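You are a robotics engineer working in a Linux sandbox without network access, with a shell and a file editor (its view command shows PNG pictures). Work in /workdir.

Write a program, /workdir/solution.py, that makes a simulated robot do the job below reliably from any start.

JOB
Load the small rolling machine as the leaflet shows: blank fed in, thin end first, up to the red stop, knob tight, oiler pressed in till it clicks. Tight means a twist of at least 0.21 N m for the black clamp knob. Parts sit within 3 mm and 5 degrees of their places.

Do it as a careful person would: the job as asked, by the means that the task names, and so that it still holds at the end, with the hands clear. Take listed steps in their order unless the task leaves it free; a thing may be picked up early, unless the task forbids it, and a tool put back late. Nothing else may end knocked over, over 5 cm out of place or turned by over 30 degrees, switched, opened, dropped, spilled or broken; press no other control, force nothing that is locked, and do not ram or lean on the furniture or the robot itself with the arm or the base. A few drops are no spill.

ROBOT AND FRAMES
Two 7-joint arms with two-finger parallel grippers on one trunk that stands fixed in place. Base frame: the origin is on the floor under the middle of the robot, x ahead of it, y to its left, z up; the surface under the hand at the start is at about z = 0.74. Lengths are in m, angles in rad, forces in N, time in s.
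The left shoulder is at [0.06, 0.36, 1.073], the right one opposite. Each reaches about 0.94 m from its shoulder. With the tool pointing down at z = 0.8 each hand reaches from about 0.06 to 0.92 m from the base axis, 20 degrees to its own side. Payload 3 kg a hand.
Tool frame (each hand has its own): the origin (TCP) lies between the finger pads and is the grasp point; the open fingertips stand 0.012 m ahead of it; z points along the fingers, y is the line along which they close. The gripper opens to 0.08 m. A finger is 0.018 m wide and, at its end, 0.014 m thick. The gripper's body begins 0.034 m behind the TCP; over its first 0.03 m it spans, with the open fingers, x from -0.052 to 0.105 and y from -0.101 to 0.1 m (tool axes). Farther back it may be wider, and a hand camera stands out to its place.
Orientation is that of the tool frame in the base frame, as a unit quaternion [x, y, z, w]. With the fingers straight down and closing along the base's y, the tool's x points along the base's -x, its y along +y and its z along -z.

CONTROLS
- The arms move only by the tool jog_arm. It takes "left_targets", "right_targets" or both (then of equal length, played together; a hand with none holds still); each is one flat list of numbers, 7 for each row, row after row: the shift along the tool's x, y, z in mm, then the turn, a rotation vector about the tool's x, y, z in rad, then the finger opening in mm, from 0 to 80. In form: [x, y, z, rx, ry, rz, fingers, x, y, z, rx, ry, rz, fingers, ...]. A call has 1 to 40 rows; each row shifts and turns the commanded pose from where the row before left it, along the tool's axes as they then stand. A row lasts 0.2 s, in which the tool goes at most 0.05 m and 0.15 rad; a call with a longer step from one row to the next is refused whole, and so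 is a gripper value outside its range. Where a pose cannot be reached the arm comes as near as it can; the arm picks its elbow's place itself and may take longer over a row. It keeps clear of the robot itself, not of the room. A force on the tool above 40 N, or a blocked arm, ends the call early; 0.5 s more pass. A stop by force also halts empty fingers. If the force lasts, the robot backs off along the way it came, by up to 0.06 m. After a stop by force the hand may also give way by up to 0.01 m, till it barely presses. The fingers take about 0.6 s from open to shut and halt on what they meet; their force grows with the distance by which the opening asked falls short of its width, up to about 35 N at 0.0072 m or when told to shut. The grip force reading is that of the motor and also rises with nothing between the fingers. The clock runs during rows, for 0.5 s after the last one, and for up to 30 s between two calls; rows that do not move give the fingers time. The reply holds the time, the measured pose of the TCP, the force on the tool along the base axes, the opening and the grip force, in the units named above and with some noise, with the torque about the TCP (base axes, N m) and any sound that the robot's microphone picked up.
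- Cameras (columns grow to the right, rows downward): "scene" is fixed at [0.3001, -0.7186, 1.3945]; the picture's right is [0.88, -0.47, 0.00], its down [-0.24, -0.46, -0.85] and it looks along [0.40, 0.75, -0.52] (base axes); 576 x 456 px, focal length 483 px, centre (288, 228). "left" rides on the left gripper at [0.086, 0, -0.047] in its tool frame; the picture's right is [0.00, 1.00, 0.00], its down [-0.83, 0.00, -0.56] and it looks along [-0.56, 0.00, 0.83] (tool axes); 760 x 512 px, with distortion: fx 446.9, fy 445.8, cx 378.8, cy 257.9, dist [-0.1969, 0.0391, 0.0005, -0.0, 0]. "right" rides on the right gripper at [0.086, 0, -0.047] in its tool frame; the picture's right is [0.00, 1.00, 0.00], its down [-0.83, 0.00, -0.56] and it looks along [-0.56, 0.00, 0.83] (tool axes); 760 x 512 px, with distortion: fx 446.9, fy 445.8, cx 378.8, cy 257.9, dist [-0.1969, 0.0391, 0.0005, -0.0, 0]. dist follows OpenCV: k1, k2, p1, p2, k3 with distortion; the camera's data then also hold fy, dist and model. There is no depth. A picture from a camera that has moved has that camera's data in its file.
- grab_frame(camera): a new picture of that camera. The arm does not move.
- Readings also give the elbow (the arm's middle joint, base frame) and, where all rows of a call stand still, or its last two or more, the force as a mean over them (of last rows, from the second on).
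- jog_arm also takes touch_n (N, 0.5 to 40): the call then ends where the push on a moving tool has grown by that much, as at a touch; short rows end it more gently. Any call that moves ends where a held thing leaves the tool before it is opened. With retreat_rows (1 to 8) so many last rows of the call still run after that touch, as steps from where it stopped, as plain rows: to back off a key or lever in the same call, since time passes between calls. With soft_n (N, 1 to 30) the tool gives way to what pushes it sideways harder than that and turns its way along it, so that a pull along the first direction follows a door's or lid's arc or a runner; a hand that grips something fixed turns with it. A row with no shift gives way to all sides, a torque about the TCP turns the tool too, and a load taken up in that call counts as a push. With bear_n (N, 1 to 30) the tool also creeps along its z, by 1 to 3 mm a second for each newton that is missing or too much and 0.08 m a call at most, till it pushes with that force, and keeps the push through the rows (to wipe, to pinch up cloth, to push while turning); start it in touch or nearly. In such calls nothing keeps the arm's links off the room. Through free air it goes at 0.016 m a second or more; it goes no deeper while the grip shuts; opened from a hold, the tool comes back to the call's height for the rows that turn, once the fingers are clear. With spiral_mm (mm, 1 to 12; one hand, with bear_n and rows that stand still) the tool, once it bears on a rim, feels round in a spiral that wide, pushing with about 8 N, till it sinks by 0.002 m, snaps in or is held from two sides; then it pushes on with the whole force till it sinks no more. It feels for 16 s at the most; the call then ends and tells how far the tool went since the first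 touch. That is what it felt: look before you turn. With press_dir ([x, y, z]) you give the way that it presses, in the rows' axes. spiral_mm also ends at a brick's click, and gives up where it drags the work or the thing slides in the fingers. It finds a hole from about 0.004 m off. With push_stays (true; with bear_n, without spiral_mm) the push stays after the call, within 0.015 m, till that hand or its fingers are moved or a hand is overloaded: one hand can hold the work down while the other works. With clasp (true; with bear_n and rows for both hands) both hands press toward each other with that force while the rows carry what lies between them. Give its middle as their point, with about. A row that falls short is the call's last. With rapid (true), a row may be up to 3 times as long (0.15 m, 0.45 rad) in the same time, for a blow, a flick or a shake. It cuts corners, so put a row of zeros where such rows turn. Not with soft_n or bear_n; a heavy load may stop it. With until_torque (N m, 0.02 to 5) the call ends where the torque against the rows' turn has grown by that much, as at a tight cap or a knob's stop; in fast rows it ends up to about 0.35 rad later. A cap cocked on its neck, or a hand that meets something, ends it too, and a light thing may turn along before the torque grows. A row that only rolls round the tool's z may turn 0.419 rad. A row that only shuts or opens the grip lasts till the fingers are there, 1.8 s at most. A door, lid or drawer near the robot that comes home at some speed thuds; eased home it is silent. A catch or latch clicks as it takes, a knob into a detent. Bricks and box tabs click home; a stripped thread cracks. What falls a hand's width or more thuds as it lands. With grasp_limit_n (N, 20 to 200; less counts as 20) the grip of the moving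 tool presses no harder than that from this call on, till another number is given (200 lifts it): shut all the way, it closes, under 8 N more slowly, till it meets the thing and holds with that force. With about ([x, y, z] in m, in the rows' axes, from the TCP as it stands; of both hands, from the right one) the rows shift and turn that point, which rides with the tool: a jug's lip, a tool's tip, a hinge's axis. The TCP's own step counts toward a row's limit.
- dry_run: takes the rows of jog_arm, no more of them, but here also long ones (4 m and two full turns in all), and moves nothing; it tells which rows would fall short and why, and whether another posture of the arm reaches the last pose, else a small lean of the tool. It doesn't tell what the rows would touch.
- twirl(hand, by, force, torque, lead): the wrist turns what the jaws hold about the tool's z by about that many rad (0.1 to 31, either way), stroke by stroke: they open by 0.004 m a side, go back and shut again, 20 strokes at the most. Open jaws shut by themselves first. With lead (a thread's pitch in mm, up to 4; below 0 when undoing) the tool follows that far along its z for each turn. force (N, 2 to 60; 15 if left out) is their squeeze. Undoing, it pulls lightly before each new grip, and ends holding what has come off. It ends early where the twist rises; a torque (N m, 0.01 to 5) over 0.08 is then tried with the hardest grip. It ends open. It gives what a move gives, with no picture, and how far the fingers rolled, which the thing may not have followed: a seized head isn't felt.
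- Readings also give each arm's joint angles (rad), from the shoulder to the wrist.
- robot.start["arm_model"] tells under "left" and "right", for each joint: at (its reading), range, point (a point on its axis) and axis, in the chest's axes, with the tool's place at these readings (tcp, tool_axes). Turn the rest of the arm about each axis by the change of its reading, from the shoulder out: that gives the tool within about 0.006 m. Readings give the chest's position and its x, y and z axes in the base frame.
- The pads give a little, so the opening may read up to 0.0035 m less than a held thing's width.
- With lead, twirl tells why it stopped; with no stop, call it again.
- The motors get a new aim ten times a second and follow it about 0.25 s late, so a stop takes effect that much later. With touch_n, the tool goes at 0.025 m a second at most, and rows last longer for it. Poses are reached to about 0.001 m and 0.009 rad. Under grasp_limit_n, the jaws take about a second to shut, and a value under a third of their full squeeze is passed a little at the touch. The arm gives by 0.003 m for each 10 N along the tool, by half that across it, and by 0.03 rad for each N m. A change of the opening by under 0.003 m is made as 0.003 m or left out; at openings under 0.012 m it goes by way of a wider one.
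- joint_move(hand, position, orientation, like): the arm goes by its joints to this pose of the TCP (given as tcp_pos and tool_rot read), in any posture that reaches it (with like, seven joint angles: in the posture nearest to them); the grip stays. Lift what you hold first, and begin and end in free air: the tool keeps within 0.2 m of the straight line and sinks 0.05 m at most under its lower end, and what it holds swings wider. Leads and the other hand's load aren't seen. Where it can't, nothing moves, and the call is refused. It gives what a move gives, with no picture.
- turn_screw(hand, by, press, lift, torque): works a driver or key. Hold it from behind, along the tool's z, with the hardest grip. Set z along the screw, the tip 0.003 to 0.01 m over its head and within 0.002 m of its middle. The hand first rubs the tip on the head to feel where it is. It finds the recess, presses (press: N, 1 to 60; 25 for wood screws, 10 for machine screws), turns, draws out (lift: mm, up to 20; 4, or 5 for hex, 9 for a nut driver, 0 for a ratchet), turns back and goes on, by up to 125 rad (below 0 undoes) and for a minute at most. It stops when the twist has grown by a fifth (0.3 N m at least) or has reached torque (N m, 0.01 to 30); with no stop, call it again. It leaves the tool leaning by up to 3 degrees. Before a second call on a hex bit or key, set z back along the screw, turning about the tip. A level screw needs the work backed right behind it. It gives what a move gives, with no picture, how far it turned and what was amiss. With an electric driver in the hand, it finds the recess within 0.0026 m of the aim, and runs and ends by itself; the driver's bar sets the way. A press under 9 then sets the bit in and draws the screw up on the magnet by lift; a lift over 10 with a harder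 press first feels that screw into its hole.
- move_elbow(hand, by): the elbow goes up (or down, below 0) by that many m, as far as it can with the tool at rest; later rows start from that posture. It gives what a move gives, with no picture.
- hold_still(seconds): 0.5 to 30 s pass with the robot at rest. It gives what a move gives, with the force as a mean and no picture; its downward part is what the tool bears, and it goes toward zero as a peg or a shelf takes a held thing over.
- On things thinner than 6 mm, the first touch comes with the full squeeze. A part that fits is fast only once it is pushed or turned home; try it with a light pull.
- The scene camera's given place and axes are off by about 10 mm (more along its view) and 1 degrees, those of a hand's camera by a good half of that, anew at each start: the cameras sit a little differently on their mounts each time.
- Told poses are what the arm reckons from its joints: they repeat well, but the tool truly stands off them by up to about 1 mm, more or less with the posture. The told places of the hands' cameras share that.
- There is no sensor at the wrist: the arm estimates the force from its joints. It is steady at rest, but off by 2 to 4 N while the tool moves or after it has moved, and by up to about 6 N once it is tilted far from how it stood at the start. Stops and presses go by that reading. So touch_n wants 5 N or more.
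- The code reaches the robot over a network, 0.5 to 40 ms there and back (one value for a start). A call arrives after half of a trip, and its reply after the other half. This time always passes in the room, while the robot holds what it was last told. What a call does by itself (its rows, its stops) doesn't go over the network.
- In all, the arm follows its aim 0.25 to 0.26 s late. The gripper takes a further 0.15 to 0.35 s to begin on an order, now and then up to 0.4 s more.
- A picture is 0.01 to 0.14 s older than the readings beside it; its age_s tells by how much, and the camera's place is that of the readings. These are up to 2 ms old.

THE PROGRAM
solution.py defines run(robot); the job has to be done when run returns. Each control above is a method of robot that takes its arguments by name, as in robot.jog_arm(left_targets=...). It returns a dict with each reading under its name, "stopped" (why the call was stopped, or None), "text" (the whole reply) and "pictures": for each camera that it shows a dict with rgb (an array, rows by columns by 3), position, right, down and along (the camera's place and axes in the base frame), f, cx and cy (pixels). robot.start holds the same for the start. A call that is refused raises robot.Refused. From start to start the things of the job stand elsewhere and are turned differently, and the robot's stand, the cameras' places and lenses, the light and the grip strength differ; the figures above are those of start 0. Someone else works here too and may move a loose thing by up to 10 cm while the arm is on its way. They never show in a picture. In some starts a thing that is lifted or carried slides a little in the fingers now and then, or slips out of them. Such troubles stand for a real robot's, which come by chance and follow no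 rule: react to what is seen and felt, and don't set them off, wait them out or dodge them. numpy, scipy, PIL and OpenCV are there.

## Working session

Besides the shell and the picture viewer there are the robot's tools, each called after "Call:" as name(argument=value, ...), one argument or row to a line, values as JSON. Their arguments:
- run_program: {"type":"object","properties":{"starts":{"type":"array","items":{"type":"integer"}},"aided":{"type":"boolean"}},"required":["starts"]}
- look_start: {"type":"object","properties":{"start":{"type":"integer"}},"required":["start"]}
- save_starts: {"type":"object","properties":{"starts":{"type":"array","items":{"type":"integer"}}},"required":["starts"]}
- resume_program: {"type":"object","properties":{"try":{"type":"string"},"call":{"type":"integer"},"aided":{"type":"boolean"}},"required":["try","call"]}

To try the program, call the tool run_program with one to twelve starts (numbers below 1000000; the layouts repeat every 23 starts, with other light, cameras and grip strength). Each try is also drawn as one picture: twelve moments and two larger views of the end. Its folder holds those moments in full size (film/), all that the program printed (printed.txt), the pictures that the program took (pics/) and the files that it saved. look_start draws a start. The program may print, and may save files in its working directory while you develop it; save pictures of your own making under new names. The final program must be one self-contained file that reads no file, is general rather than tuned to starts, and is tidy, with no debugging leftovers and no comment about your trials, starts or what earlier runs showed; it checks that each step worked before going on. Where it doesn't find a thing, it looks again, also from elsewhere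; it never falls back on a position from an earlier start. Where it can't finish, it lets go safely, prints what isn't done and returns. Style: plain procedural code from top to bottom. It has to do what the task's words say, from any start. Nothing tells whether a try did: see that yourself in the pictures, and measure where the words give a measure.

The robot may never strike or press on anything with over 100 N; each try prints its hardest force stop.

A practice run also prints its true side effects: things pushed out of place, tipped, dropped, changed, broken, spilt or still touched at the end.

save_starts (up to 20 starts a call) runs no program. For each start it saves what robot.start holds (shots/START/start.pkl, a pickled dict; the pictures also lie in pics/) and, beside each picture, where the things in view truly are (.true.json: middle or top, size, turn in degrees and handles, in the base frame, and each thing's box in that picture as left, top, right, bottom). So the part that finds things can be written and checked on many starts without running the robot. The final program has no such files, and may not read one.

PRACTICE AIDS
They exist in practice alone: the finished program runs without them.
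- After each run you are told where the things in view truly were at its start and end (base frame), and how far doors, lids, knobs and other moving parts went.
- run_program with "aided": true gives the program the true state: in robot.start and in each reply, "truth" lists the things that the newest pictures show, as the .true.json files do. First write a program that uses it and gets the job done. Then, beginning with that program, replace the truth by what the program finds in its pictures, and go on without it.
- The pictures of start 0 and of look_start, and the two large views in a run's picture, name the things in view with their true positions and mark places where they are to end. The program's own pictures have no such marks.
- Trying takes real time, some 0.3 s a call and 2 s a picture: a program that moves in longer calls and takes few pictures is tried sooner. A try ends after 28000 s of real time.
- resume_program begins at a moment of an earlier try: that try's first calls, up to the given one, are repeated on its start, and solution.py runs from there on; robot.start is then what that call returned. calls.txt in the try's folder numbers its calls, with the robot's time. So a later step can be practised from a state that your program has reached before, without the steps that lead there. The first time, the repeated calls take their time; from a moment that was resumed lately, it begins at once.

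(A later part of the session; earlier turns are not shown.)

View /tmp/a.png

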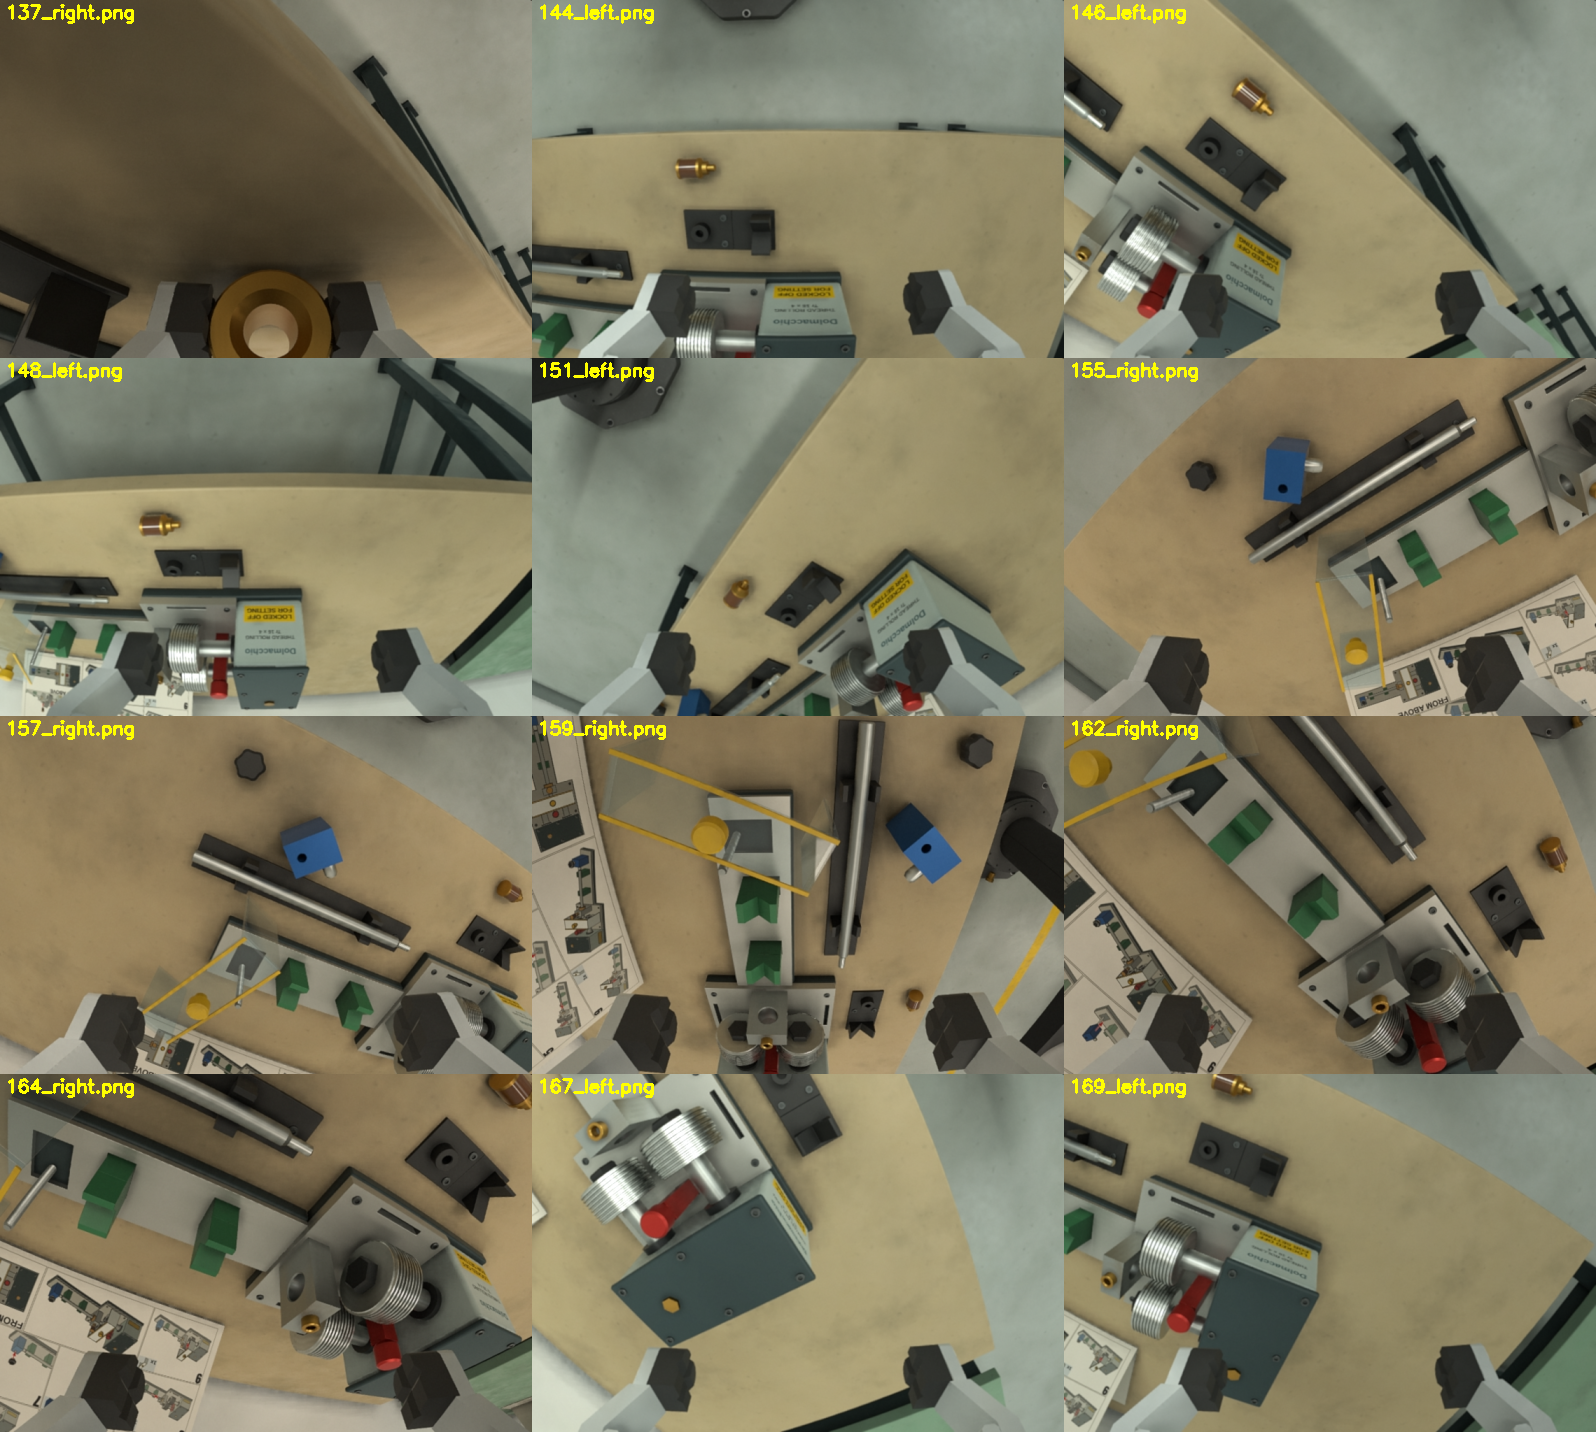

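```bash
cd /workdir && sed -n 1,330p src/80_act.py
```

```text
# ---------------------------------------------------------------- keeping track of the parts

SEEN = 0.3                            # the merit from which a fit counts
FINE = [(3, 5), (3, 0), (2, 0), (2, 0)]
SEARCH_ORDER = ("pusher", "stop", "front rest", "rear rest", "guard", "blank", "bush", "oiler", "knob")
FEED = 120.0                          # the blank is laid down so far short of the stop
WAY_IN = {"bush": (-18, 3), "blank": (-FEED - 25, 5), "knob": (-3, 11), "oiler": (-3, 6)}    # along each one's own axis


def place_of(name):
    return SCENE["machine"] @ PLACES[name]


def is_round(name):
    return SECTORS[kind(name)] == 36


def apart(name, pose, other):
    """How far two poses of a part differ, in mm and in degrees, leaving out turns that change nothing."""
    distance = np.linalg.norm(middle_of(name, pose) - middle_of(name, other))
    if is_round(name):
        return distance, angle_between(pose[:3, 2], other[:3, 2])
    return distance, min(miss(twin, other)[1] for twin in twins(kind(name), pose))


def seated(name, pose):
    return max(np.array(apart(name, pose, place_of(name))) / (3.8, 6.0)) < 1


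def nearest_twin(name, pose, to, any_turn=False):
    """The pose among those that look like this one that is turned least from another."""
    if is_round(name) or any_turn:
        return frame(pose[:3, 3], upright(to, EZ, pose[:3, 2])[:3, :3])
    return min(twins(kind(name), pose), key=lambda twin: miss(twin, to)[1])


def steadied(views):
    """The machine as these views have it, which were taken near one another and share the arm's small error."""
    return refine(MACHINE, SCENE["machine"], views, surroundings()[1:], [1, 1, 1, 6e-4, 6e-4, 1.5e-3], FINE,
                  pivot=views[-1]["tool"][:3, 3])


def lose(name):
    """Counts a part as missing, and so as not fitted."""
    LAST_SEEN[name] = middle_of(name, PARTS.pop(name))
    if name in DONE:
        DONE.remove(name)


def fit_near(name, guesses, views):
    """The best fit of a part on the machine, close to one of these poses."""
    model, others = model_of(name), surroundings(name)
    spread = [1.5, 1.5, 1.5, *np.array([0.3, 0.3, 3]) / model["radius"]]
    return max((judge(kind(name), refine(model, guess, views, others, spread, FINE), views, others) for guess in guesses),
               key=lambda fit: fit["evidence"])


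def find(name, views, near=None):
    """Looks for a part in these views, and notes where it is; one that was seen before may be on its way into its place."""
    fits = [fit for fit in search(kind(name), views, surroundings(), near) if fit["evidence"] > 50]
    if name in LAST_SEEN:
        ways = product(np.arange(*WAY_IN.get(name, (0, 1)), 3), (0, 20, 40) if name == "knob" else (0,))
        fits.append(fit_near(name, [place_of(name) @ shift(0, 0, z) @ turn(EZ, yaw) for z, yaw in ways], views))
    for fit in sorted(fits, key=lambda f: -f["evidence"]):
        log("   find", name, "%.2f %.0f" % (fit["merit"], fit["evidence"]), p6(fit["pose"]))
        if fit["merit"] > SEEN and (name != "blank" or fit["evidence"] > 150):    # long edges easily pass for the blank
            PARTS[name] = fit["pose"]
            return True
    return False


def views_round(point):
    """Pictures of one spot from several sides, taken by the nearer hand."""
    hand = min(JAWS, key=lambda h: np.linalg.norm(point - SHOULDER[h]))
    sides = [(0, 78, 330), (55, 58, 330), (0, 45, 330), (-55, 58, 330)]
    views = [view for side in sides for view in look_at(hand, point, *side)]
    for view in views:
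        view["off"] = inv(camera(view)) @ SCENE["machine"] @ inv(steadied([view])) @ camera(view)
    return views


def shows(view, name):
    """Whether a view takes in enough of a part, where it is thought to be, to tell if it is there."""
    return len(seen_edges(model_of(name), PARTS[name], view, surroundings(name))[0]) >= 50


def review(views, names):
    """Fits these parts anew where the views show enough of them; one that has gone, or left its seat, counts as missing."""
    for name in names:
        others = surroundings(name)
        shown = sum(len(seen_edges(model_of(name), PARTS[name], view, others)[0]) for view in views)
        if shown > 0.8 * sum(len(seen_edges(model_of(name), PARTS[name], {**view, "fingers": []}, [])[0]) for view in views) \
                and any(project(view, carry(PARTS[name], model_of(name)["corners"]))[1].all() for view in views):
            fit = best_fit(kind(name), [PARTS[name]], views, others)
            log("   review", name, "%.2f" % fit["merit"], np.round(apart(name, fit["pose"], PARTS[name]), 1))
            if fit["merit"] < 0.15 or name in DONE and not seated(name, fit["pose"]):
                lose(name)


def find_near(name, spot):
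    """Looks for a part round one spot, and at what it may have knocked as it fell."""
    views = views_round(np.array([*spot[:2], SCENE["bench"] + 20]))
    review(views, loose_parts() + [n for n in DONE if kind(n) == "rest" and "blank" not in DONE])
    return find(name, views, spot)


def clues(name, views):
    """The spots that show the part's colour, and where no other part of that colour is known to be."""
    alike = [middle_of(other)[:2] for other in PARTS if PAINT[kind(other)][0] == PAINT[kind(name)][0]]
    spots = [] if name == "blank" else colour_spots(kind(name), views)
    return [spot for spot in spots if all(np.linalg.norm(spot - middle) > 25 for middle in alike)][:3]


def find_missing():
    """Looks for each missing part: where it was, then all over the bench, then closely wherever its colour shows."""
    for name in [n for n in SEARCH_ORDER if n not in PARTS]:
        if name in LAST_SEEN and find_near(name, LAST_SEEN[name]):
            continue
        views = survey()
        review(views, loose_parts())
        if not find(name, views) and not any(find_near(name, spot) for spot in clues(name, views)):
            raise Trouble(f"the {name} is not to be seen")
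    if len(PARTS) < len(PLACES):
        find_missing()


# ---------------------------------------------------------------- picking up

def feel(hand, target, force, stride=2.0):
    """Goes slowly to a pose, and stops where it meets something."""
    return follow(hand, line(AIM[hand], target, stride), touch_n=force)


def lower(hand, target):
    """Goes down among things, to a pose on the way to which nothing should be met."""
    if feel(hand, target, 10, 5) and miss(tool_pose(hand), target)[0] > 3.5:
        raise Trouble(f"the {hand} hand met something on its way down")


def hover(hand, tool):
    """The pose above this one from which the hand travels."""
    if hand in HELD:
        return raised(tool, max(lift_to_travel(hand, tool[None])[0], 24))
    return raised(tool, max(SCENE["bench"] + TRAVEL_Z - carry(tool, load_points(hand))[:, 2].min(), 30))


def rise(hand):
    """Lifts the hand straight up to the height at which it travels."""
    start = AIM[hand]
    move(hand, line(start, raised(start, 14), 7) + line(raised(start, 14), hover(hand, start), 30), still=1)


def look_again(name, views):
    """Fits a part anew to close views, the last of which has to bear it out."""
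    fit = best_fit(kind(name), [PARTS[name]], views, surroundings(name))
    fit = judge(kind(name), fit["pose"], views[-1:], surroundings(name))
    log("   again", name, "%.2f" % fit["merit"], p6(fit["pose"]), np.round(apart(name, fit["pose"], PARTS[name]), 2))
    if fit["merit"] < SEEN:
        lose(name)
        raise Trouble(f"the {name} is no longer where it was")
    PARTS[name] = fit["pose"]


def approach(plan):
    """Brings the open hand close over the part, with a look at it and its neighbours; gives the tool pose that grips it."""
    name, hand = plan["name"], plan["hand"]
    expected, tool = PARTS[name], plan["start"] @ inv(plan["in_hand"])
    before = tool @ shift(0, 0, -plan["back"])
    JAWS[hand] = max(plan["opening"], 64)
    travel(hand, hover(hand, before))
    views = [snap(hand)]
    if not shows(views[0], name):
        views = look_at(hand, middle_of(name), 0, 70, 280) or views
        travel(hand, hover(hand, before))
    look_again(name, views)
    review(views, [n for n in loose_parts() if n != name and np.linalg.norm(middle_of(n) - tool[:3, 3]) < 220])
    if len(PARTS) < len(PLACES):
        raise Trouble("a part has been moved")
    low = max(lift_needed(hand, before[None], 12, 12)[0], 40 - plan["back"])
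    if low < tool_pose(hand)[2, 3] - before[2, 3] - 20:
        move(hand, line(AIM[hand], raised(before, low), 14), still=1)
        views.append(snap(hand))
        if shows(views[-1], name):
            look_again(name, views)
    if max(apart(name, PARTS[name], expected)) > 5:
        raise Trouble(f"the {name} lies otherwise than it seemed")
    return nearest_twin(name, PARTS[name], expected) @ inv(expected) @ tool


def grip(plan):
    """Closes the fingers on the part as planned; gives the tool pose from which they went in."""
    name, hand = plan["name"], plan["hand"]
    tool = approach(plan)
    before = tool @ shift(0, 0, -plan["back"])
    set_jaws(hand, plan["opening"])
    move(hand, line(AIM[hand], raised(before, max(lift_needed(hand, before[None], 5, 4)[0], 0)), 14))
    lose(name)
    stopped = follow(hand, line(AIM[hand], before, 4.5) + line(before, tool, 4.5), touch_n=9)
    slide = inv(tool_pose(hand)) @ tool
    log("   down", stopped, p6(inv(slide)), reading(hand, "force"))
    if stopped and np.linalg.norm(slide[:3, 3]) > 3.5:
        follow(hand, line(AIM[hand], AIM[hand] @ shift(0, 0, -plan["back"]), 5))
        raise Trouble(f"the fingers met something on their way to the {name}")
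    set_jaws(hand, 0)
    log("   grip", width(hand), plan["width"], reading(hand, "grip_force"), reading(hand, "force"))
    if not -4.5 < width(hand) - plan["width"] < (9 if plan["askew"] else 3.5):
        set_jaws(hand, plan["opening"])
        follow(hand, line(AIM[hand], before, 5))
        raise Trouble(f"the fingers did not close on the {name} as they should")
    HELD[hand] = name, frame(slide[:3, 3] * (1, 0, 1), rot(rotvec(slide) * EY)) @ plan["in_hand"]    # the pads line it up
    OUTLINES.pop(hand, None)
    return before


def pick(plan):
    """Takes a part up, the way the fingers came; a bush that hangs in its holder is drawn out first."""
    name, hand = plan["name"], plan["hand"]
    before = grip(plan)
    if name != "blank":
        look_at_load(hand)
    own = (inv(place_of(name)) @ held_pose(hand))[:3, 3]
    if name == "bush" and np.hypot(*own[:2]) < 9 and own[2] > -30:
        before = frame(place_of(name)[:3, 2] * (-30 - own[2])) @ AIM[hand]
    if follow(hand, line(AIM[hand], before, 4) + line(before, raised(before, 8), 4.5), touch_n=16):
        raise Trouble(f"the {name} is caught")
    rise(hand)
    look_at_load(hand)


# ---------------------------------------------------------------- putting down

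TWISTING = ("stop", "guard", "knob")  # these are held by a round grip, and may turn in it
SLIDES = [shift(-0.85 * far, 0, 0.5 * far) @ turn(EY, pitch) for far in (-3, 0, 3) for pitch in (-4, 0, 4)]
FAR_SLIDES = [shift(x, 0, z) @ turn(EY, pitch) for x in (-6, 0, 6) for z in (-4, 3, 10) for pitch in (-30, -15, 0, 15, 30)]


def held_pose(hand):
    return tool_pose(hand) @ HELD[hand][1]


def tool_for(hand, pose):
    """The tool pose that brings the held part to this pose."""
    return pose @ inv(HELD[hand][1])


def fit_held(hand, model, view, slides, twists):
    """Fits a held part, which counts as unmoved unless a slide or a twist fits clearly better; gives its support too."""
    (name, in_hand), tool, others = HELD[hand], view["tool"], surroundings()

    def fit(guess, play, passes):
        spread = [play, 0.5, play, 0.004 * play, 0.0015 * play ** 3, 0.02 if name in TWISTING else 0.004]
        pose = refine(model, guess, [view], others, spread, passes, tool[:3, :3], tool[:3, 3])
        support, count = edge_support(model, pose, [view], others)
        distance, angle = miss(inv(pose) @ tool, inv(in_hand))
        doubt = min(0.1 * distance + 0.05 * angle, 0.1 if name == "blank" else 0.22) * (play > 1)
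        return support * min(1, count / 20) - doubt, support, pose

    fits = [fit(tool @ in_hand, 1, FINE)]
    if fits[0][1] < 0.7:
        fits += [fit(tool @ slide @ in_hand, 3, [(4, 14)] + FINE) for slide in slides]
        fits += [fit(pose, 3, [(4, 8)] + FINE) for *_, pose in sorted(fits[1:], key=lambda f: -f[1])[:4]]
    if fits[0][1] < 0.85 and name in TWISTING:
        fits += [fit(tool @ in_hand @ turn(EZ, side * twist), 1, FINE) for twist in twists for side in (-1, 1)]
    fits[0] = fits[0][0] + 0.08, *fits[0][1:]
    return max(fits, key=lambda f: f[0])[1:]


def look_at_load(hand):
    """Follows the held part's pose in the hand by a new picture; gives that view, in which the part hides things."""
    name, view = HELD[hand][0], snap(hand)
    model, others, before = model_of(name), surroundings(), held_pose(hand)
    if len(seen_edges(model, before, view, others)[0]) > min(0.6 * len(seen_edges(model, before, view, [])[0]), 150):
        changes = (SLIDES, (1.5, 3, 4.5, 6)) if hand in OUTLINES or name == "blank" else ((), ())
        support, pose = fit_held(hand, OUTLINES.get(hand, model), view, *changes)
        log("   in hand", name, hand in OUTLINES, "%.2f" % support, p6(inv(view["tool"]) @ pose @ inv(HELD[hand][1])))
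        if support < 0.4:
            sags = [frame(-far * view["tool"][2, :3] * (1, 0, 1)) for far in range(2, 15, 2)]
            support, pose = fit_held(hand, model, view, SLIDES + FAR_SLIDES + sags, range(2, 17, 2))
            log("   slid", name, "%.2f" % support, p6(inv(view["tool"]) @ pose @ inv(HELD[hand][1])))
            OUTLINES.pop(hand, None)
        if support > SEEN:
            HELD[hand] = name, inv(view["tool"]) @ pose
            outline = traced(model, pose, view, others)
            if len(outline["at"]) >= 20:
                OUTLINES.setdefault(hand, outline)
    return {**view, "fingers": view["fingers"] + [({**model, "slack": -1.0}, held_pose(hand))]}


def bring(plan, way, depth):
    """Brings the held part before the plan's end, which it is to enter by depth along way; gives that end as last seen."""
    hand, name = plan["hand"], plan["name"]
    in_machine, before = inv(SCENE["machine"]) @ plan["end"], frame(-way * (depth + 4))
    travel(hand, hover(hand, tool_for(hand, before @ plan["end"])))
    views = []
    for _ in range(5):
        views.append(look_at_load(hand))
        machine = steadied(views[:2])
        log("   machine", carry(machine @ inv(SCENE["machine"]), plan["end"][:3, 3]) - plan["end"][:3, 3], p6(inv(SCENE["machine"]) @ machine)[3:])
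        goal = nearest_twin(name, machine @ in_machine, held_pose(hand), name == "knob")
        off = miss(held_pose(hand), before @ goal)
        log("   off", np.round(off, 2))
        if off[0] < 3 and off[1] < 1.5:
            return goal
        if not hand_fits(hand, tool_for(hand, goal), plan["release"]):
            break
        ready = tool_for(hand, before @ goal)
        above = raised(ready, max(tool_pose(hand)[2, 3] - ready[2, 3], 8))
        move(hand, line(AIM[hand], above))
        lower(hand, raised(ready, 6))
        move(hand, [ready], still=1)
    raise Trouble(f"the {name} has slid too far in the fingers")


def short_of(hand, goal, way):
    return (goal[:3, 3] - held_pose(hand)[:3, 3]) @ way


def rub_in(hand, goal, press):
    """Presses the held part down on its rim by so many mm and swings its foot round in growing circles, till it sinks."""
    arm = 100.0 if HELD[hand][0] == "pusher" else 1000.0    # the stud holds the pusher's top, so it has to tilt
    on_rim, pivot = tool_pose(hand), frame(goal[:3, 3] + EZ * arm)
    for steps in np.arange(48).reshape(-1, 8):
        follow(hand, [raised(pivot, -press) @ turn(heading(40 * k), np.degrees((1.3 + k / 24) / arm))
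                      @ turn(EZ, 0.8 * np.sin(1.7 * k)) @ inv(pivot) @ on_rim for k in steps])
        log("   rub", p6(inv(goal) @ held_pose(hand)))
        if tool_pose(hand)[2, 3] < on_rim[2, 3] - 0.6 * press:
            break
    follow(hand, [raised(tool_pose(hand), -press)])
```

```bash
cd /workdir && sed -n 330,560p src/80_act.py; sed -n 1,125p src/90_job.py
```

```text
def offsets(count, step=1.0, twists=(0,)):
    """Small changes to try one after another, the least first: each is two shifts across an opening, and a twist."""
    changes = [(step * u, step * v, twist) for u, v, twist in product(range(-3, 4), range(-3, 4), twists)]
    return sorted(changes, key=lambda change: np.hypot(*change[:2]) + abs(change[2]) / 4)[:count]


def find_opening(hand, goal, way, depth, sure, tries, press=0):
    """Touches the held part to its opening, a little off each time, till it goes in by sure; gives the goal as found."""
    across = SCENE["machine"][:3, 0]
    for number, (u, v, twist) in enumerate(tries):
        aim = frame(u * across + v * np.cross(across, way)) @ goal @ turn(EZ, twist)
        clear = frame(-way * (depth + 2.5 - short_of(hand, aim, way) + (AIM[hand] - tool_pose(hand))[:3, 3] @ way)) @ AIM[hand]
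        if number % 5 == 4 or number and press:
            move(hand, line(AIM[hand], clear), still=1)
            look_at_load(hand)
        move(hand, [clear] + line(clear, tool_for(hand, frame(-way * (depth + 2.5)) @ aim)))
        feel(hand, tool_for(hand, frame(-way * (depth - sure - 2)) @ aim), 6, 2.2)
        log("   peck", np.round((u, v, twist), 2), bool(LINK["reply"]["stopped"]), "in %.1f" % (depth - short_of(hand, aim, way)), p6(held_pose(hand) @ inv(aim) @ frame(aim[:3, 3])) - np.r_[aim[:3, 3], 0, 0, 0], reading(hand, "force"))
        if press and short_of(hand, aim, way) > depth - sure:
            rub_in(hand, aim, press)
            aim = frame(way * short_of(hand, aim, way)) @ held_pose(hand)
        if short_of(hand, aim, way) < depth - sure:
            return aim
    move(hand, line(AIM[hand], tool_for(hand, frame(-way * (depth + 4)) @ goal), 5))
    raise Trouble(f"the {HELD[hand][0]} does not go into its place")


def slide_in(hand, goal, way, depth):
    """Pushes the held part on along its bore, each time on the line into which the bore has led it."""
    for _ in range(3):
        feel(hand, tool_for(hand, frame(way * short_of(hand, goal, way)) @ held_pose(hand)), 12)
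        log("   slide", p6(inv(goal) @ held_pose(hand)), reading(hand, "force"))
        if short_of(hand, goal, way) < 2.5:
            return
    follow(hand, line(AIM[hand], tool_for(hand, frame(-way * (depth + 4)) @ goal), 4))
    raise Trouble(f"the {HELD[hand][0]} sticks")


def push_home(hand, goal, way, force):
    """Pushes the held part on till it seats."""
    feel(hand, tool_for(hand, frame(way * force / 2.5) @ goal), force, 1.5)
    log("   home", bool(LINK["reply"]["stopped"]), "short %.1f" % short_of(hand, goal, way), reading(hand, "force"))
    look_at_load(hand)
    if short_of(hand, goal, way) > 2.3:
        raise Trouble(f"the {HELD[hand][0]} has not seated")


def let_go(hand, opening):
    """Opens the jaws, notes where the part was left, and lifts the hand clear; gives a view of the part."""
    follow(hand, line(AIM[hand], tool_pose(hand)))
    name, pose = HELD[hand][0], held_pose(hand)
    del HELD[hand]
    PARTS[name] = pose
    set_jaws(hand, opening)
    move(hand, line(AIM[hand], raised(AIM[hand], 25), 7), still=1)
    view = snap(hand)
    rise(hand)
    return view


def set_down(plan):
    """Stands or lays the held part on the bench, and sees how it has come to rest."""
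    hand, name = plan["hand"], plan["name"]
    tilt = angle_between(plan["end"][:3, 2], EZ)
    if plan["askew"] or all(abs(tilt - abs(degrees)) > 1 for _, degrees in STANCES[kind(name)]):
        return set_down_roughly(plan)
    goal = bring(plan, -EZ, 4)
    feel(hand, tool_for(hand, raised(goal, -4)), 6, 1.5)
    look_again(name, [let_go(hand, plan["release"])])


def set_down_roughly(plan):
    """Sets a part on the bench that was taken askew or will tip there, to be looked for afterwards."""
    hand, tool = plan["hand"], tool_for(plan["hand"], plan["end"])
    travel(hand, hover(hand, tool))
    lower(hand, raised(tool, 14))
    feel(hand, raised(tool, -4), 6, 1.5)
    let_go(hand, max(plan["release"], width(hand) + 14))
    lose(plan["name"])


def put_back(hand):
    """Puts what the hand holds down on the bench: level if the hand's shape allows that, else a little tipped."""
    look_at_load(hand)
    name, in_hand = HELD[hand]
    poses, spot_costs = set_down_poses(name, held_pose(hand)[:3, 3])
    level = np.reshape([twins(kind(name), pose) for pose in poses], (-1, 4, 4)) @ inv(in_hand)
    obstacles = obstacle_map(surroundings())
    for tip, fall in product((0, 8, -8, 16, -16, 28, -28, 45, -45), (0, 5, 10)):
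        tools = level @ turn(EY, tip)
        tools[:, 2, 3] = SCENE["bench"] + fall - (tools[:, 2, :3] @ carry(in_hand, model_of(name)["corners"]).T).min(1)
        cost = np.where(above_bench(tools), np.repeat(spot_costs, SECTORS[kind(name)]) + ease(hand, tools), np.inf)
        best = np.argsort(cost)[:150]
        tight, openings = room_for(hand, tools[best], np.full(len(best), width(hand)), obstacles)
        if np.isfinite(cost[best] + tight).any():
            k = (cost[best] + tight).argmin()
            log("   put back", tip, fall)
            return set_down({"hand": hand, "name": name, "end": tools[best[k]] @ in_hand,
                             "release": openings[k], "askew": tip or fall})
    raise Trouble(f"there is no place to put the {name} down")


# ---------------------------------------------------------------- pushing with the shut fingers

def obstacles_round(name):
    """The obstacles with this part among them, and without it."""
    return obstacle_map(surroundings()), obstacle_map(surroundings(name))


def fingers_at(points, way, reach, with_part, without):
    """The best hand and pose for touching one of these points and pushing on along way so far, with their cost."""
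    azimuth = np.degrees(np.arctan2(way[1], way[0]))
    stances = np.array([turn(EY, -lean) @ turn(EX, side) @ turn(EZ, azimuth + yaw) @ DOWN @ shift(0, 0, -7)
                        for lean in range(0, 46, 5) for side in (0, -20, 20) for yaw in (0, 90, 180, 270)])
    tips = FINGER_SKIN[FINGER_SKIN[:, 2] >= 0]
    stances[:, :3, 3] -= np.outer((carry_all(stances, np.vstack([tips, tips * (1, -1, 1)])) @ way).max(1), way)
    tools = np.vstack([frame(point) @ stances for point in points])
    checks = [(frame(-way * 8) @ tools, with_part)] + [(frame(way * s) @ tools, without) for s in np.linspace(0, reach, 8)]
    costs = {}
    for hand in JAWS:
        cost = np.max([ease(hand, there) for there, _ in checks], 0) + (tools[:, 2, 3] - tools[:, 2, 3].min()) / 10
        gaps = np.where(np.isfinite(cost), GAPS[-1], 0)
        for there, near in checks:
            there = there[gaps > 0]
            gaps[gaps > 0] = np.min([gaps[gaps > 0], gap_of(near, body_points(hand, there), 0.7),
                                     gap_of(near, carry_all(there, finger_points(0)), 0)], 0)
        costs[hand] = cost + np.where(gaps > 0, 10 / gaps.clip(min=1), np.inf)
    hand = min(costs, key=lambda h: costs[h].min())
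    return costs[hand].min(), hand, tools[costs[hand].argmin()]


def taking_costs(name, shifts):
    """For each of these shifts of a part, the least cost in a sample of its grasps from above."""
    grasps, obstacles = GRASPS[kind(name)], obstacle_map(surroundings(name))
    tools = (twins(kind(name), PARTS[name])[:, None] @ grasps["poses"]).reshape(-1, 4, 4)
    some = np.argsort(np.where(above_bench(tools), tools[:, 2, 2] + np.abs(tools[:, 2, 1]), 2))[:240:5]
    widths, own_costs = (np.resize(grasps[key], len(tools))[some] for key in ("widths", "costs"))
    costs = []
    for moved in (frame(way) @ tools[some] for way in shifts):
        hand = min(JAWS, key=lambda h: ease(h, moved).min())
        costs.append((ease(hand, moved) + room_for(hand, moved, widths, obstacles)[0] + own_costs).min())
    return np.array(costs)


def pushes(name):
    """Straight pushes that make a part easier to take, the best first: the gain, the way and the length of each."""
    heights, points = height_map(surroundings(name)), carry(PARTS[name], SKINS[kind(name)])
    ground = cv2.erode(heights, np.ones((7, 7)))
    sunk = (height_at(ground, points) - points[:, 2]).clip(0) + 2
    grid = np.dstack(np.meshgrid(*[corner + np.arange(size) for corner, size in zip(MAP_CORNER, MAP_SIZE)], indexing="ij"))
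    room = ndimage.distance_transform_edt(over_bench(grid) & (heights < points[:, 2].min() - SCENE["bench"] + 8)).clip(max=50)
    lengths, found = np.arange(0, 161, 5), []
    for way in map(heading, range(0, 360, 10)):
        moved = points + lengths[:, None, None] * way
        free = ((height_at(ground, moved) - moved[..., 2] < sunk) & (over_bench(moved) >= over_bench(points))).all(1).cumprod()
        away = np.min([np.linalg.norm(moved.mean(1)[:, :2] - SHOULDER[hand][:2], axis=1) for hand in JAWS], 0)
        worth = height_at(room, moved).mean(1) - 0.2 * (away - 740).clip(0) - 0.04 * lengths
        found += [(worth[k] - worth[0], way, lengths[k]) for k in (2, 4, 7, 11, 16, 23, 32) if free[k]]
    eased = 30 - taking_costs(name, [way * length for _, way, length in found]).clip(max=30)
    return sorted([(gain / 2 + more, *push) for (gain, *push), more in zip(found, eased)], key=lambda push: -push[0])


def plan_push(name, way, length, with_part, without):
    """How the shut fingers can get behind a part and push it so far."""
    points, middle = carry(PARTS[name], SKINS[kind(name)]), middle_of(name)
    strip = points[np.abs((points - middle) @ np.cross(EZ, way)) < 14]
    rear = strip[(strip - middle) @ way < ((strip - middle) @ way).min() + 8]
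    low, high = rear[:, 2].min(), rear[:, 2].max()
    touch = (middle + way * ((rear - middle) @ way).min()) * (1, 1, 0)
    heights = np.linspace(min(low + 7, high), min(low + 30, high), 3)
    cost, hand, tool = fingers_at([touch + EZ * z for z in heights], way, length, with_part, without)
    return {"name": name, "hand": hand, "cost": cost, "tool": tool, "shift": way * length, "act": push}


def plan_drag(name, way, length, with_part, without):
    """How the blank can be pinched, wherever there is room along it, and dragged so far."""
    sweeps = [(frame(way * length * share), np.eye(4), without) for share in (0.25, 0.5, 0.75, 1)]
    choices = options(name, [PARTS[name]], with_part, sweeps, grasps=DRAGS)
    return {**best_move(name, choices, choices), "cost": least(choices), "shift": way * length, "act": drag}


def plan_nudge(name):
    """The best of the pushes for which there is room for the hand."""
    best, best_worth, obstacles = None, -np.inf, obstacles_round(name)
    for number, (gain, way, length) in enumerate(pushes(name)[:60]):
        if gain - 2 < best_worth:
            break
        for planner in [plan_push] + [plan_drag] * (name == "blank" and number < 12):
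            plan = planner(name, way, length, *obstacles)
            log("   push", planner.__name__, "%.1f" % gain, way, length, "%.1f" % plan["cost"])
            if gain - plan["cost"] > best_worth:
                best, best_worth = plan, gain - plan["cost"]
    if best is None:
        lose(name)
        raise Trouble(f"the {name} can neither be taken nor pushed")
    return best


def push(plan):
    hand, name, tool, way = plan["hand"], plan["name"], plan["tool"], unit(plan["shift"])
    behind = frame(-8 * way) @ tool
    JAWS[hand] = 0.0
    travel(hand, hover(hand, behind))
    lose(name)
    lower(hand, behind)
    feel(hand, frame(plan["shift"]) @ tool, 12, 4)
    LAST_SEEN[name] += tool_pose(hand)[:3, 3] - tool[:3, 3]
    move(hand, line(AIM[hand], frame(-6 * way) @ tool_pose(hand), 3))
    rise(hand)


def drag(plan):
    grip(plan)
    feel(plan["hand"], frame(plan["shift"] + 1.5 * EZ) @ AIM[plan["hand"]], 12, 4)
    let_go(plan["hand"], plan["opening"])
    lose(plan["name"])


def nudge(name):
    """Moves a part that cannot be taken over the bench into more room, to be looked for there."""
    plan = plan_nudge(name)
    plan["act"](plan)

# ---------------------------------------------------------------- making room

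FUMBLES = {}                          # for each part, how often in a row it could not be picked up
AWKWARD = 11.0                        # the cost from which it is worth moving another part out of the way


def covered(name, pose, margin, left_out):
    """Whether another loose part stands over this one at that pose, or within the margin of doing so."""
    heights = height_map([(model_of(n), PARTS[n]) for n in loose_parts() if n != name and n not in left_out])
    points = carry(pose, SKINS[kind(name)])
    return (height_at(widened(heights, margin), points) > points[:, 2].clip(SCENE["bench"]) + 12).any()


def taking_cost(name, left_out=()):
    return np.inf if covered(name, PARTS[name], 0, left_out) else least(start_options(name, left_out))


def fitting_cost(name, left_out=()):
    if covered(name, drop_off(name), 30 if name == "blank" else 12, left_out):
        return np.inf
    return least(end_options(name, left_out))


def neighbours(name, pose, within):
    """The other loose parts that come so near to this one at that pose, the nearest first."""
    points = carry(pose, SKINS[kind(name)][::7])[:, None, :2]
    gaps = {other: np.linalg.norm(points - carry(PARTS[other], SKINS[kind(other)][::7])[:, :2], axis=-1).min()
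            for other in loose_parts() if other != name}
    return sorted([other for other in gaps if gaps[other] < within], key=gaps.get)


def hindrance(name, pose, cost_of):
    """The loose part without which it would be clearly easier to handle this one at that pose, if there is one."""
    cost = cost_of(name)
    near = neighbours(name, pose, 150) if cost > AWKWARD else []
    for left_out in [[other] for other in near] + [near] * (len(near) > 1):
        if cost_of(name, left_out) < cost - 3:
            return left_out[0]
    return next(iter(neighbours(name, pose, 40)), None) if np.isinf(cost) else None


def hemmed_in_by(name):
    """A later part that would be hard to take once this one is fitted, if there is one."""
    for other in neighbours(name, place_of(name), 110):
        now = taking_cost(other, loose_parts())
        lying, PARTS[name] = PARTS[name], place_of(name)
        DONE.append(name)
        then = taking_cost(other, loose_parts())
        PARTS[DONE.pop()] = lying
        if then > max(AWKWARD, now + 3):
            return other
    return None


def next_move(name):
    """The next move toward getting this part fitted: the part to move, the plan for it, and how that ends."""
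    other = hindrance(name, drop_off(name), fitting_cost) or hemmed_in_by(name)
    mover, spared = other or name, set()
    for _ in range(2):
        blocker = hindrance(mover, PARTS[mover], taking_cost)
        if blocker is None:
            break
        mover, spared = blocker, (spared | {mover}) - {blocker}
    starts, aside = start_options(mover), other or mover != name
    if np.isinf(least(starts)) or FUMBLES.get(mover, 0) >= 3:
        return mover, None, nudge
    ends = end_options(mover, loose_parts() if aside else ())
    direct = best_move(mover, starts, ends)
    if aside or np.isinf(direct["cost"]) or direct["askew"]:
        direct = {"cost": np.inf}
    detour = by_way_of_bench(mover, starts, ends, spared) if direct["cost"] > 9 else {"cost": np.inf}
    log("   plan", name, "via", other, mover, direct.get("hand"), "direct %.1f detour %.1f" % (direct["cost"], detour["cost"]))
    if np.isinf(min(direct["cost"], detour["cost"])):
        return mover, None, nudge
    if direct["cost"] < detour["cost"] + 3:
        return mover, direct, put_in
    return mover, detour, set_down


def choose_rest():
    """The two rests are alike: the one that is easier to take goes in first."""
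    rests = ["front rest", "rear rest"]
    if not any(started(name) for name in rests) and taking_cost(rests[1]) < taking_cost(rests[0]):
        PARTS.update(zip(rests, [PARTS[name] for name in reversed(rests)]))


# ---------------------------------------------------------------- the job

TRIES = 15                            # attempts at one step before it is given up


def next_step():
    return next(name for name in PLACES if name not in DONE)


def work_on(name):
    """One attempt to get a part fitted, from wherever it is."""
    free_hands()
    for _ in range(6):
        find_missing()
        if next_step() != name:
            raise Trouble(f"the {next_step()} has been knocked out of its place")
        if name == "front rest" and "rear rest" not in DONE:
            choose_rest()
        if started(name):
            mark_("finish " + name)
            return FINISH[name]() if name in FINISH else None
        mover, plan, finish = next_move(name)
        if plan is None:
            FUMBLES[mover] = 0
            nudge(mover)
        else:
            FUMBLES[mover] = FUMBLES.get(mover, 0) + 1
            pick(plan)
            FUMBLES[mover] = 0
            finish(plan)
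    raise Trouble(f"the {name} has not got to its place")


def free_hands():
    """After a trouble: puts down what is still held, and lifts both hands clear."""
    for hand in JAWS:
        if hand in HELD:
            if feel(hand, hover(hand, tool_pose(hand)), 14, 4):
```

```bash
cd /workdir && cat src/70_plan.py
```

```text
# ---------------------------------------------------------------- choosing a grasp

MOST_LEAN = 66.0
EXTRA_MOVE = 8.0                      # the cost of each further move by way of the bench
SPREADS = (8, 14, 24)                 # by how much the jaws may be opened beyond a part's width


def grasp_set(part_kind, pinches):
    """Grasps as tool poses in the part's frame, from (point, line of closing, width, cost, how far back the TCP may lie)."""
    poses, widths, costs = [], [], []
    for point, closing, span, cost, depths in pinches:
        hand = np.vstack([HAND_SKIN[HAND_SKIN[:, 2] > -110], finger_points(span + 5)])[::2]
        for pitch, flip, depth in product(range(0, 360, 10), (0, 180), depths):
            pose = upright(frame(point), EY, closing) @ turn(EY, pitch) @ turn(EZ, flip) @ shift(0, 0, -depth)
            if depth_in(MODELS[part_kind], carry(pose, hand)).max() < -1.5:
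                poses.append(pose), widths.append(span), costs.append(cost + 0.1 * depth)
    return {"poses": np.array(poses), "widths": np.array(widths), "costs": np.array(costs)}


def heading(degrees):
    return turn(EZ, degrees)[:3, 0]


GRASPS = {part_kind: grasp_set(part_kind, pinches) for part_kind, pinches in {
    "rest": [((0, 0, 36), EY, 24, 0.0, (0,)), ((0, 0, 46), EX, 40, 0.1, (0, 6)), ((0, 0, 30), EX, 40, 0.6, (0,)),
             ((12, 0, 51), EY, 24, 1.0, (0, 4, 7)), ((0, 0, 12), EX, 40, 1.0, (3, 7)), ((0, 0, 12), EY, 24, 1.0, (0,)),
             ((0, 0, 26.5), EZ, 53, 3.0, (4, 8)), ((13, 0, 28.5), EZ, 57, 3.0, (0, 5))],
    "stop": [((0, 0, 100.5), heading(yaw), 26, 0.0, (0, 7)) for yaw in range(0, 90, 15)]
            + [((0, 0, z), EX, 19.6, 1.0, (4, 8)) for z in (14, 44, 72)],
    "bush": [((0, 0, -6), EY, 34, 0.0, (0, 4, 10)), ((0, 0, -10.5), EY, 34, 0.6, (0, 5)), ((0, 0, 17), EY, 26, 0.5, (0, 6)),
             ((0, 0, 7), EZ, 38, 1.0, (0, 4, 8))],
    "blank": [((0, 0, z), EY, 14, abs((z + 5) / 21) ** 3, (3, 6, 8)) for z in (-54, -42, -30, -15, 3, 21, 32, 44, 56)],
    "pusher": [((0, 0, 56), EX, 50, 0.0, (0, 5)), ((12, 0, 56), EY, 36, 0.3, (0, 5)), ((0, 0, 36), EX, 50, 1.0, (0,)),
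               ((0, 0, 12), EX, 50, 1.0, (0,)), ((12, 0, 30), EY, 36, 1.0, (0,)), ((0, 0, 12), EY, 36, 1.0, (0,))],
    "knob": [((0, 0, 17), heading(yaw), 33, 0.0, (0, 3, 6)) for yaw in (0, 15, 30, 45)]
            + [((0, 0, 12), heading(yaw), 33, 1.5, (7,)) for yaw in (0, 30)] + [((0, 0, 12), EZ, 24, 1.5, (3, 7))],
    "oiler": [((0, 0, 30), EY, 24, 0.0, (0, 3, 6, 8)), ((0, 0, 23), EY, 24, 1.5, (3, 6)), ((0, 0, 37), EY, 24, 1.0, (3, 6)),
              ((0, 0, 23), EZ, 46, 1.0, (2, 6))],
    "guard": [((0, 0, 119), heading(yaw), 24, 0.0, (0,)) for yaw in range(0, 180, 15)],
}.items()}
DRAGS = grasp_set("blank", [((0, 0, z), EY, 14, 0.0, (3, 7, 10)) for z in range(-138, 121, 16)])    # too far out to lift it by


def twins(part_kind, pose):
    """All poses in which the part looks just as it does in this one."""
    if SECTORS[part_kind] == 36 and abs(pose[2, 2]) < 0.9:
        across = unit(np.cross(EZ, pose[:3, 2]))
        pose = frame(pose[:3, 3], np.c_[across, np.cross(pose[:3, 2], across), pose[:3, 2]])
    return np.array([pose @ turn(EZ, 360 * k / SECTORS[part_kind]) for k in range(SECTORS[part_kind])])


def ease(hand, tools):
    """The cost of each tool pose by its lean and by the arm's limits, there and lifted from there."""
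    lean = np.degrees(np.arccos((-tools[:, 2, 2]).clip(-1, 1)))
    lifted = tools.copy()
    lifted[:, 2, 3] = np.maximum(tools[:, 2, 3] + 60, SCENE["bench"] + 230)
    cost = np.maximum(strain(hand, tools), strain(hand, lifted)) + (lean / 35) ** 2 + 6 * tools[:, 2, 1] ** 2
    return np.where(lean < MOST_LEAN, cost, np.inf)


def above_bench(tools):
    lowest = (tools[..., 2, :3] @ HAND["corners"].T).min(-1) - 3
    return np.minimum(lowest, (tools[..., 2, :3] @ FINGER["corners"].T).min(-1) - 1) + tools[..., 2, 3] > SCENE["bench"]


def room_for(hand, tools, widths, obstacles):
    """The cost of each tool pose by how near it comes to things, and the opening that keeps it clearest."""
    def fingers(spread):
        return carry_all(tools[able], finger_points(0) + (widths[able] + spread).clip(max=80)[:, None, None] * sides)

    body, sides = gap_of(obstacles, body_points(hand, tools), 0.7), np.sign(finger_points(2)[:, 1:2]) * EY / 2
    able = body >= 3
    shut = fingers(1)
    able[able] = (shut[..., 2] > height_at(SCENE["ground"], shut)).all(1)
    gaps = np.zeros((len(SPREADS), len(tools)))
    gaps[:, able] = [gap_of(obstacles, fingers(spread), 0).clip(max=8) for spread in SPREADS]
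    with np.errstate(divide="ignore"):
        return 12 / body + 5 / gaps.max(0), (widths + np.array(SPREADS)[gaps.argmax(0)]).clip(max=80)


def hand_fits(hand, tool, opening):
    """Whether the hand can stand at this pose with its jaws so far open."""
    points = np.vstack([body_points(hand, tool[None])[0], carry(tool, finger_points(opening))])
    return np.isfinite(strain(hand, tool[None], 0.3)[0]) and (points[:, 2] > height_at(height_map(surroundings()), points)).all()


def out_of_sight(tools, point, heights):
    """For each tool pose, whether something stands between its camera and this point."""
    eyes = carry_all(tools, CAMERA_IN_TOOL[None, :3, 3])
    sight = eyes + (point - eyes) * np.linspace(0, 0.85, 16)[:, None]
    return (height_at(heights, sight) > sight[..., 2]).any(1)


def options(name, poses, obstacles, sweeps=(), watched=None, grasps=None):
    """For each hand and grasp of a part at any of these poses: the least cost, with its tool pose and opening.

    Sweeps are further poses of the hand, each as a change in the base frame, one in the tool's, and the obstacles there;
    watched is a point that the camera should see, with the heights of what may hide it."""
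    grasps = grasps or GRASPS[kind(name)]
    tools = np.vstack([twins(kind(name), pose) for pose in poses])[:, None] @ grasps["poses"]
    choices = {}
    for hand in JAWS:
        cost = np.where(above_bench(tools), ease(hand, tools.reshape(-1, 4, 4)).reshape(tools.shape[:2]), np.inf)
        if watched is not None:
            cost += 2 * out_of_sight(tools.reshape(-1, 4, 4), *watched).reshape(cost.shape)
        cost[cost > np.sort(cost, 0)[:max(10, len(tools) // 3)][-1]] = np.inf
        opening = np.zeros(cost.shape)
        twin, grasp = np.nonzero(np.isfinite(cost))
        for first in range(0, len(twin), 100):
            some = twin[first:first + 100], grasp[first:first + 100]
            tight, opening[some] = room_for(hand, tools[some], grasps["widths"][some[1]], obstacles)
            for change, own_change, beside in sweeps:
                there = change @ tools[some] @ own_change
                tight = np.maximum(tight, room_for(hand, there, grasps["widths"][some[1]], beside)[0] + 0.3 * ease(hand, there))
            cost[some] += tight
        best = cost.argmin(0), np.arange(cost.shape[1])
        choices[hand] = {**grasps, "cost": cost[best] + grasps["costs"] / 2, "tool": tools[best],
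                         "opening": opening[best], "back": 0}
    return choices


def options_at(name, pose):
    return options(name, [pose], obstacle_map(surroundings(name) + [(model_of(name), pose)]))


def least(choices):
    return min(choice["cost"].min() for choice in choices.values())


def start_options(name, left_out=()):
    """The grasps of a part from above; failing those, the ones reached along the fingers, or else a little askew."""
    pose, middle, same = PARTS[name], middle_of(name), np.eye(4)
    with_part = obstacle_map(surroundings(name, *left_out) + [(model_of(name), pose)])
    choices = options(name, [pose], with_part)
    if np.isfinite(least(choices)):
        return choices
    without = obstacle_map(surroundings(name, *left_out))
    choices = options(name, [pose], without, [(same, shift(0, 0, -15), without), (same, shift(0, 0, -32), with_part)])
    if np.isfinite(least(choices)) or name in ("blank", "guard"):
        return {hand: {**choice, "cost": choice["cost"] + 3, "back": 32} for hand, choice in choices.items()}
    if abs(pose[2, 2]) < 0.35:
        pose = upright(frame(middle, pose[:3, :3]), EZ, unit(pose[:3, 2] * (1, 1, 0))) @ frame(-model_of(name)["middle"])
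    choices = options(name, spun(pose, middle, (-18, -9, 0, 9, 18)), with_part)
    return {hand: {**choice, "cost": choice["cost"] + 4} for hand, choice in choices.items()}


def best_move(name, starts, ends):
    """The hand and the grasp that serve best at both ends of a move."""
    costs = {hand: starts[hand]["cost"] + ends[hand]["cost"] for hand in JAWS}
    hand = min(costs, key=lambda h: costs[h].min())
    k = costs[hand].argmin()
    in_hand = inv(starts[hand]["poses"][k])
    start = starts[hand]["tool"][k] @ in_hand
    return {"name": name, "hand": hand, "cost": costs[hand][k], "in_hand": in_hand, "width": starts[hand]["widths"][k],
            "start": start, "opening": starts[hand]["opening"][k], "back": starts[hand]["back"],
            "askew": apart(name, PARTS[name], start)[1] > 4,
            "end": ends[hand]["tool"][k] @ in_hand, "release": ends[hand]["opening"][k]}


def free_spots(name, near, count):
    """Places on the bench, well apart, each with a cost by its room and how far it is from the edges, the robot and near."""
    heights = height_map(surroundings(name))
    taken = (height_at(heights, PLAN) > SCENE["bench"] + 1) | ~SCENE["top"]
    for other in set(PARTS) - {name}:
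        taken |= np.linalg.norm(PLAN - middle_of(other)[:2], axis=-1) < 15
    taken |= (np.abs(PLAN - carry(SCENE["machine"], (0, -200, 0))[:2]) < (60, 200)).all(-1)    # the lane of the feed
    room = ndimage.distance_transform_edt(~taken) * CELL
    needed = {"blank": 16, "guard": 55}.get(name, 35)
    away = np.min([np.linalg.norm(PLAN - SHOULDER[hand][:2], axis=-1) for hand in JAWS], 0)
    inland = ndimage.distance_transform_edt(SCENE["top"]) * CELL
    cost = ((90 - room).clip(0) + 0.6 * (130 - inland).clip(0) + 0.15 * (away - 620).clip(0)
            + 0.08 * np.linalg.norm(PLAN - near[:2], axis=-1)) / 25
    cost, spots = np.where(room > needed, cost - cost[room > needed].min(initial=99), np.inf), []
    while len(spots) < count and np.isfinite(cost.min()):
        spots.append((PLAN[np.unravel_index(cost.argmin(), cost.shape)], cost.min()))
        cost[np.linalg.norm(PLAN - spots[-1][0], axis=-1) < 90] = np.inf
    return spots


def set_down_poses(name, near, spared=()):
    """Poses in which the part could be put down on the bench, clear of all and well clear of the spared, and their costs."""
    heights = widened(height_map(surroundings(name)), 12) + widened(height_map([(model_of(n), PARTS[n]) for n in spared]), 55)
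    poses, costs = [], []
    for spot, cost in free_spots(name, near, 9 if name in ("blank", "guard") else 6):
        for lie in PUT_DOWN[kind(name)]:
            for yaw in range(0, 360 // SECTORS[kind(name)] if lie[1] % 180 == 0 else 360, 30):
                pose = shift(*spot, SCENE["bench"]) @ turn(EZ, yaw) @ stance(kind(name), *lie)
                points = carry(pose, SKINS[kind(name)])
                if height_at(heights, points).max() < SCENE["bench"] + 1 and over_bench(points).all():
                    poses.append(pose), costs.append(cost)
    return poses, np.array(costs)


def rough_costs(name, pose):
    """For each hand and grasp, the least cost of a part at this pose on an empty bench."""
    poses = twins(kind(name), pose)
    tools = poses[::3 if len(poses) > 6 else 1, None] @ GRASPS[kind(name)]["poses"]
    costs = np.full((2, *tools.shape[:2]), np.inf)
    able = above_bench(tools) & (tools[..., 2, 2] < 0)
    costs[:, able] = [ease(hand, tools[able]) for hand in JAWS]
    return costs.min(1) + GRASPS[kind(name)]["costs"] / 2


def cheapest_chain(first, between, last, spot_costs):
    """The cheapest way from start to goal over one to four set-down poses, given each one's costs by hand and grasp."""
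    onward = [last]
    for _ in range(3):
        to_goal = spot_costs + (between + onward[-1]).min(1)
        onward.append(np.minimum(last, EXTRA_MOVE + (between + to_goal[:, None]).min(0)))
    chain, here, total = [], first, None
    for after in reversed(onward):
        costs = (between + here).min(1) + spot_costs + (between + after).min(1)
        if chain and (here + last).min() <= EXTRA_MOVE + costs.min():
            break
        total = costs.min() if total is None else total
        chain.append(costs.argmin())
        here = between[chain[-1]]
    return total, chain


def by_way_of_bench(name, starts, ends, spared):
    """The best first move to a place on the bench from where the goal can be reached, in one more move or several."""
    def both(choices):
        return np.concatenate([choices[hand]["cost"] for hand in JAWS])

    poses, spot_costs = set_down_poses(name, middle_of(name), spared)
    between, checked = np.array([rough_costs(name, pose).ravel() + 2.2 for pose in poses]), {}
    while poses and len(checked) < 60:
        total, chain = cheapest_chain(both(starts), between, both(ends), spot_costs)
        unchecked = [k for k in chain if k not in checked]
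        if np.isinf(total):
            break
        if not unchecked:
            log("   chain", len(chain), len(checked))
            return {**best_move(name, starts, checked[chain[0]]), "cost": total}
        k = unchecked[0]
        checked[k] = options_at(name, poses[k])
        alike = [j for j, pose in enumerate(poses) if j not in checked and pose[2, :3] @ poses[k][2, :3] > 0.999]
        between[alike] += 4 * (np.isinf(both(checked[k])) & np.isfinite(between[k]))    # such grasps may fail there too
        between[k] = both(checked[k])
    return {"cost": np.inf}
```

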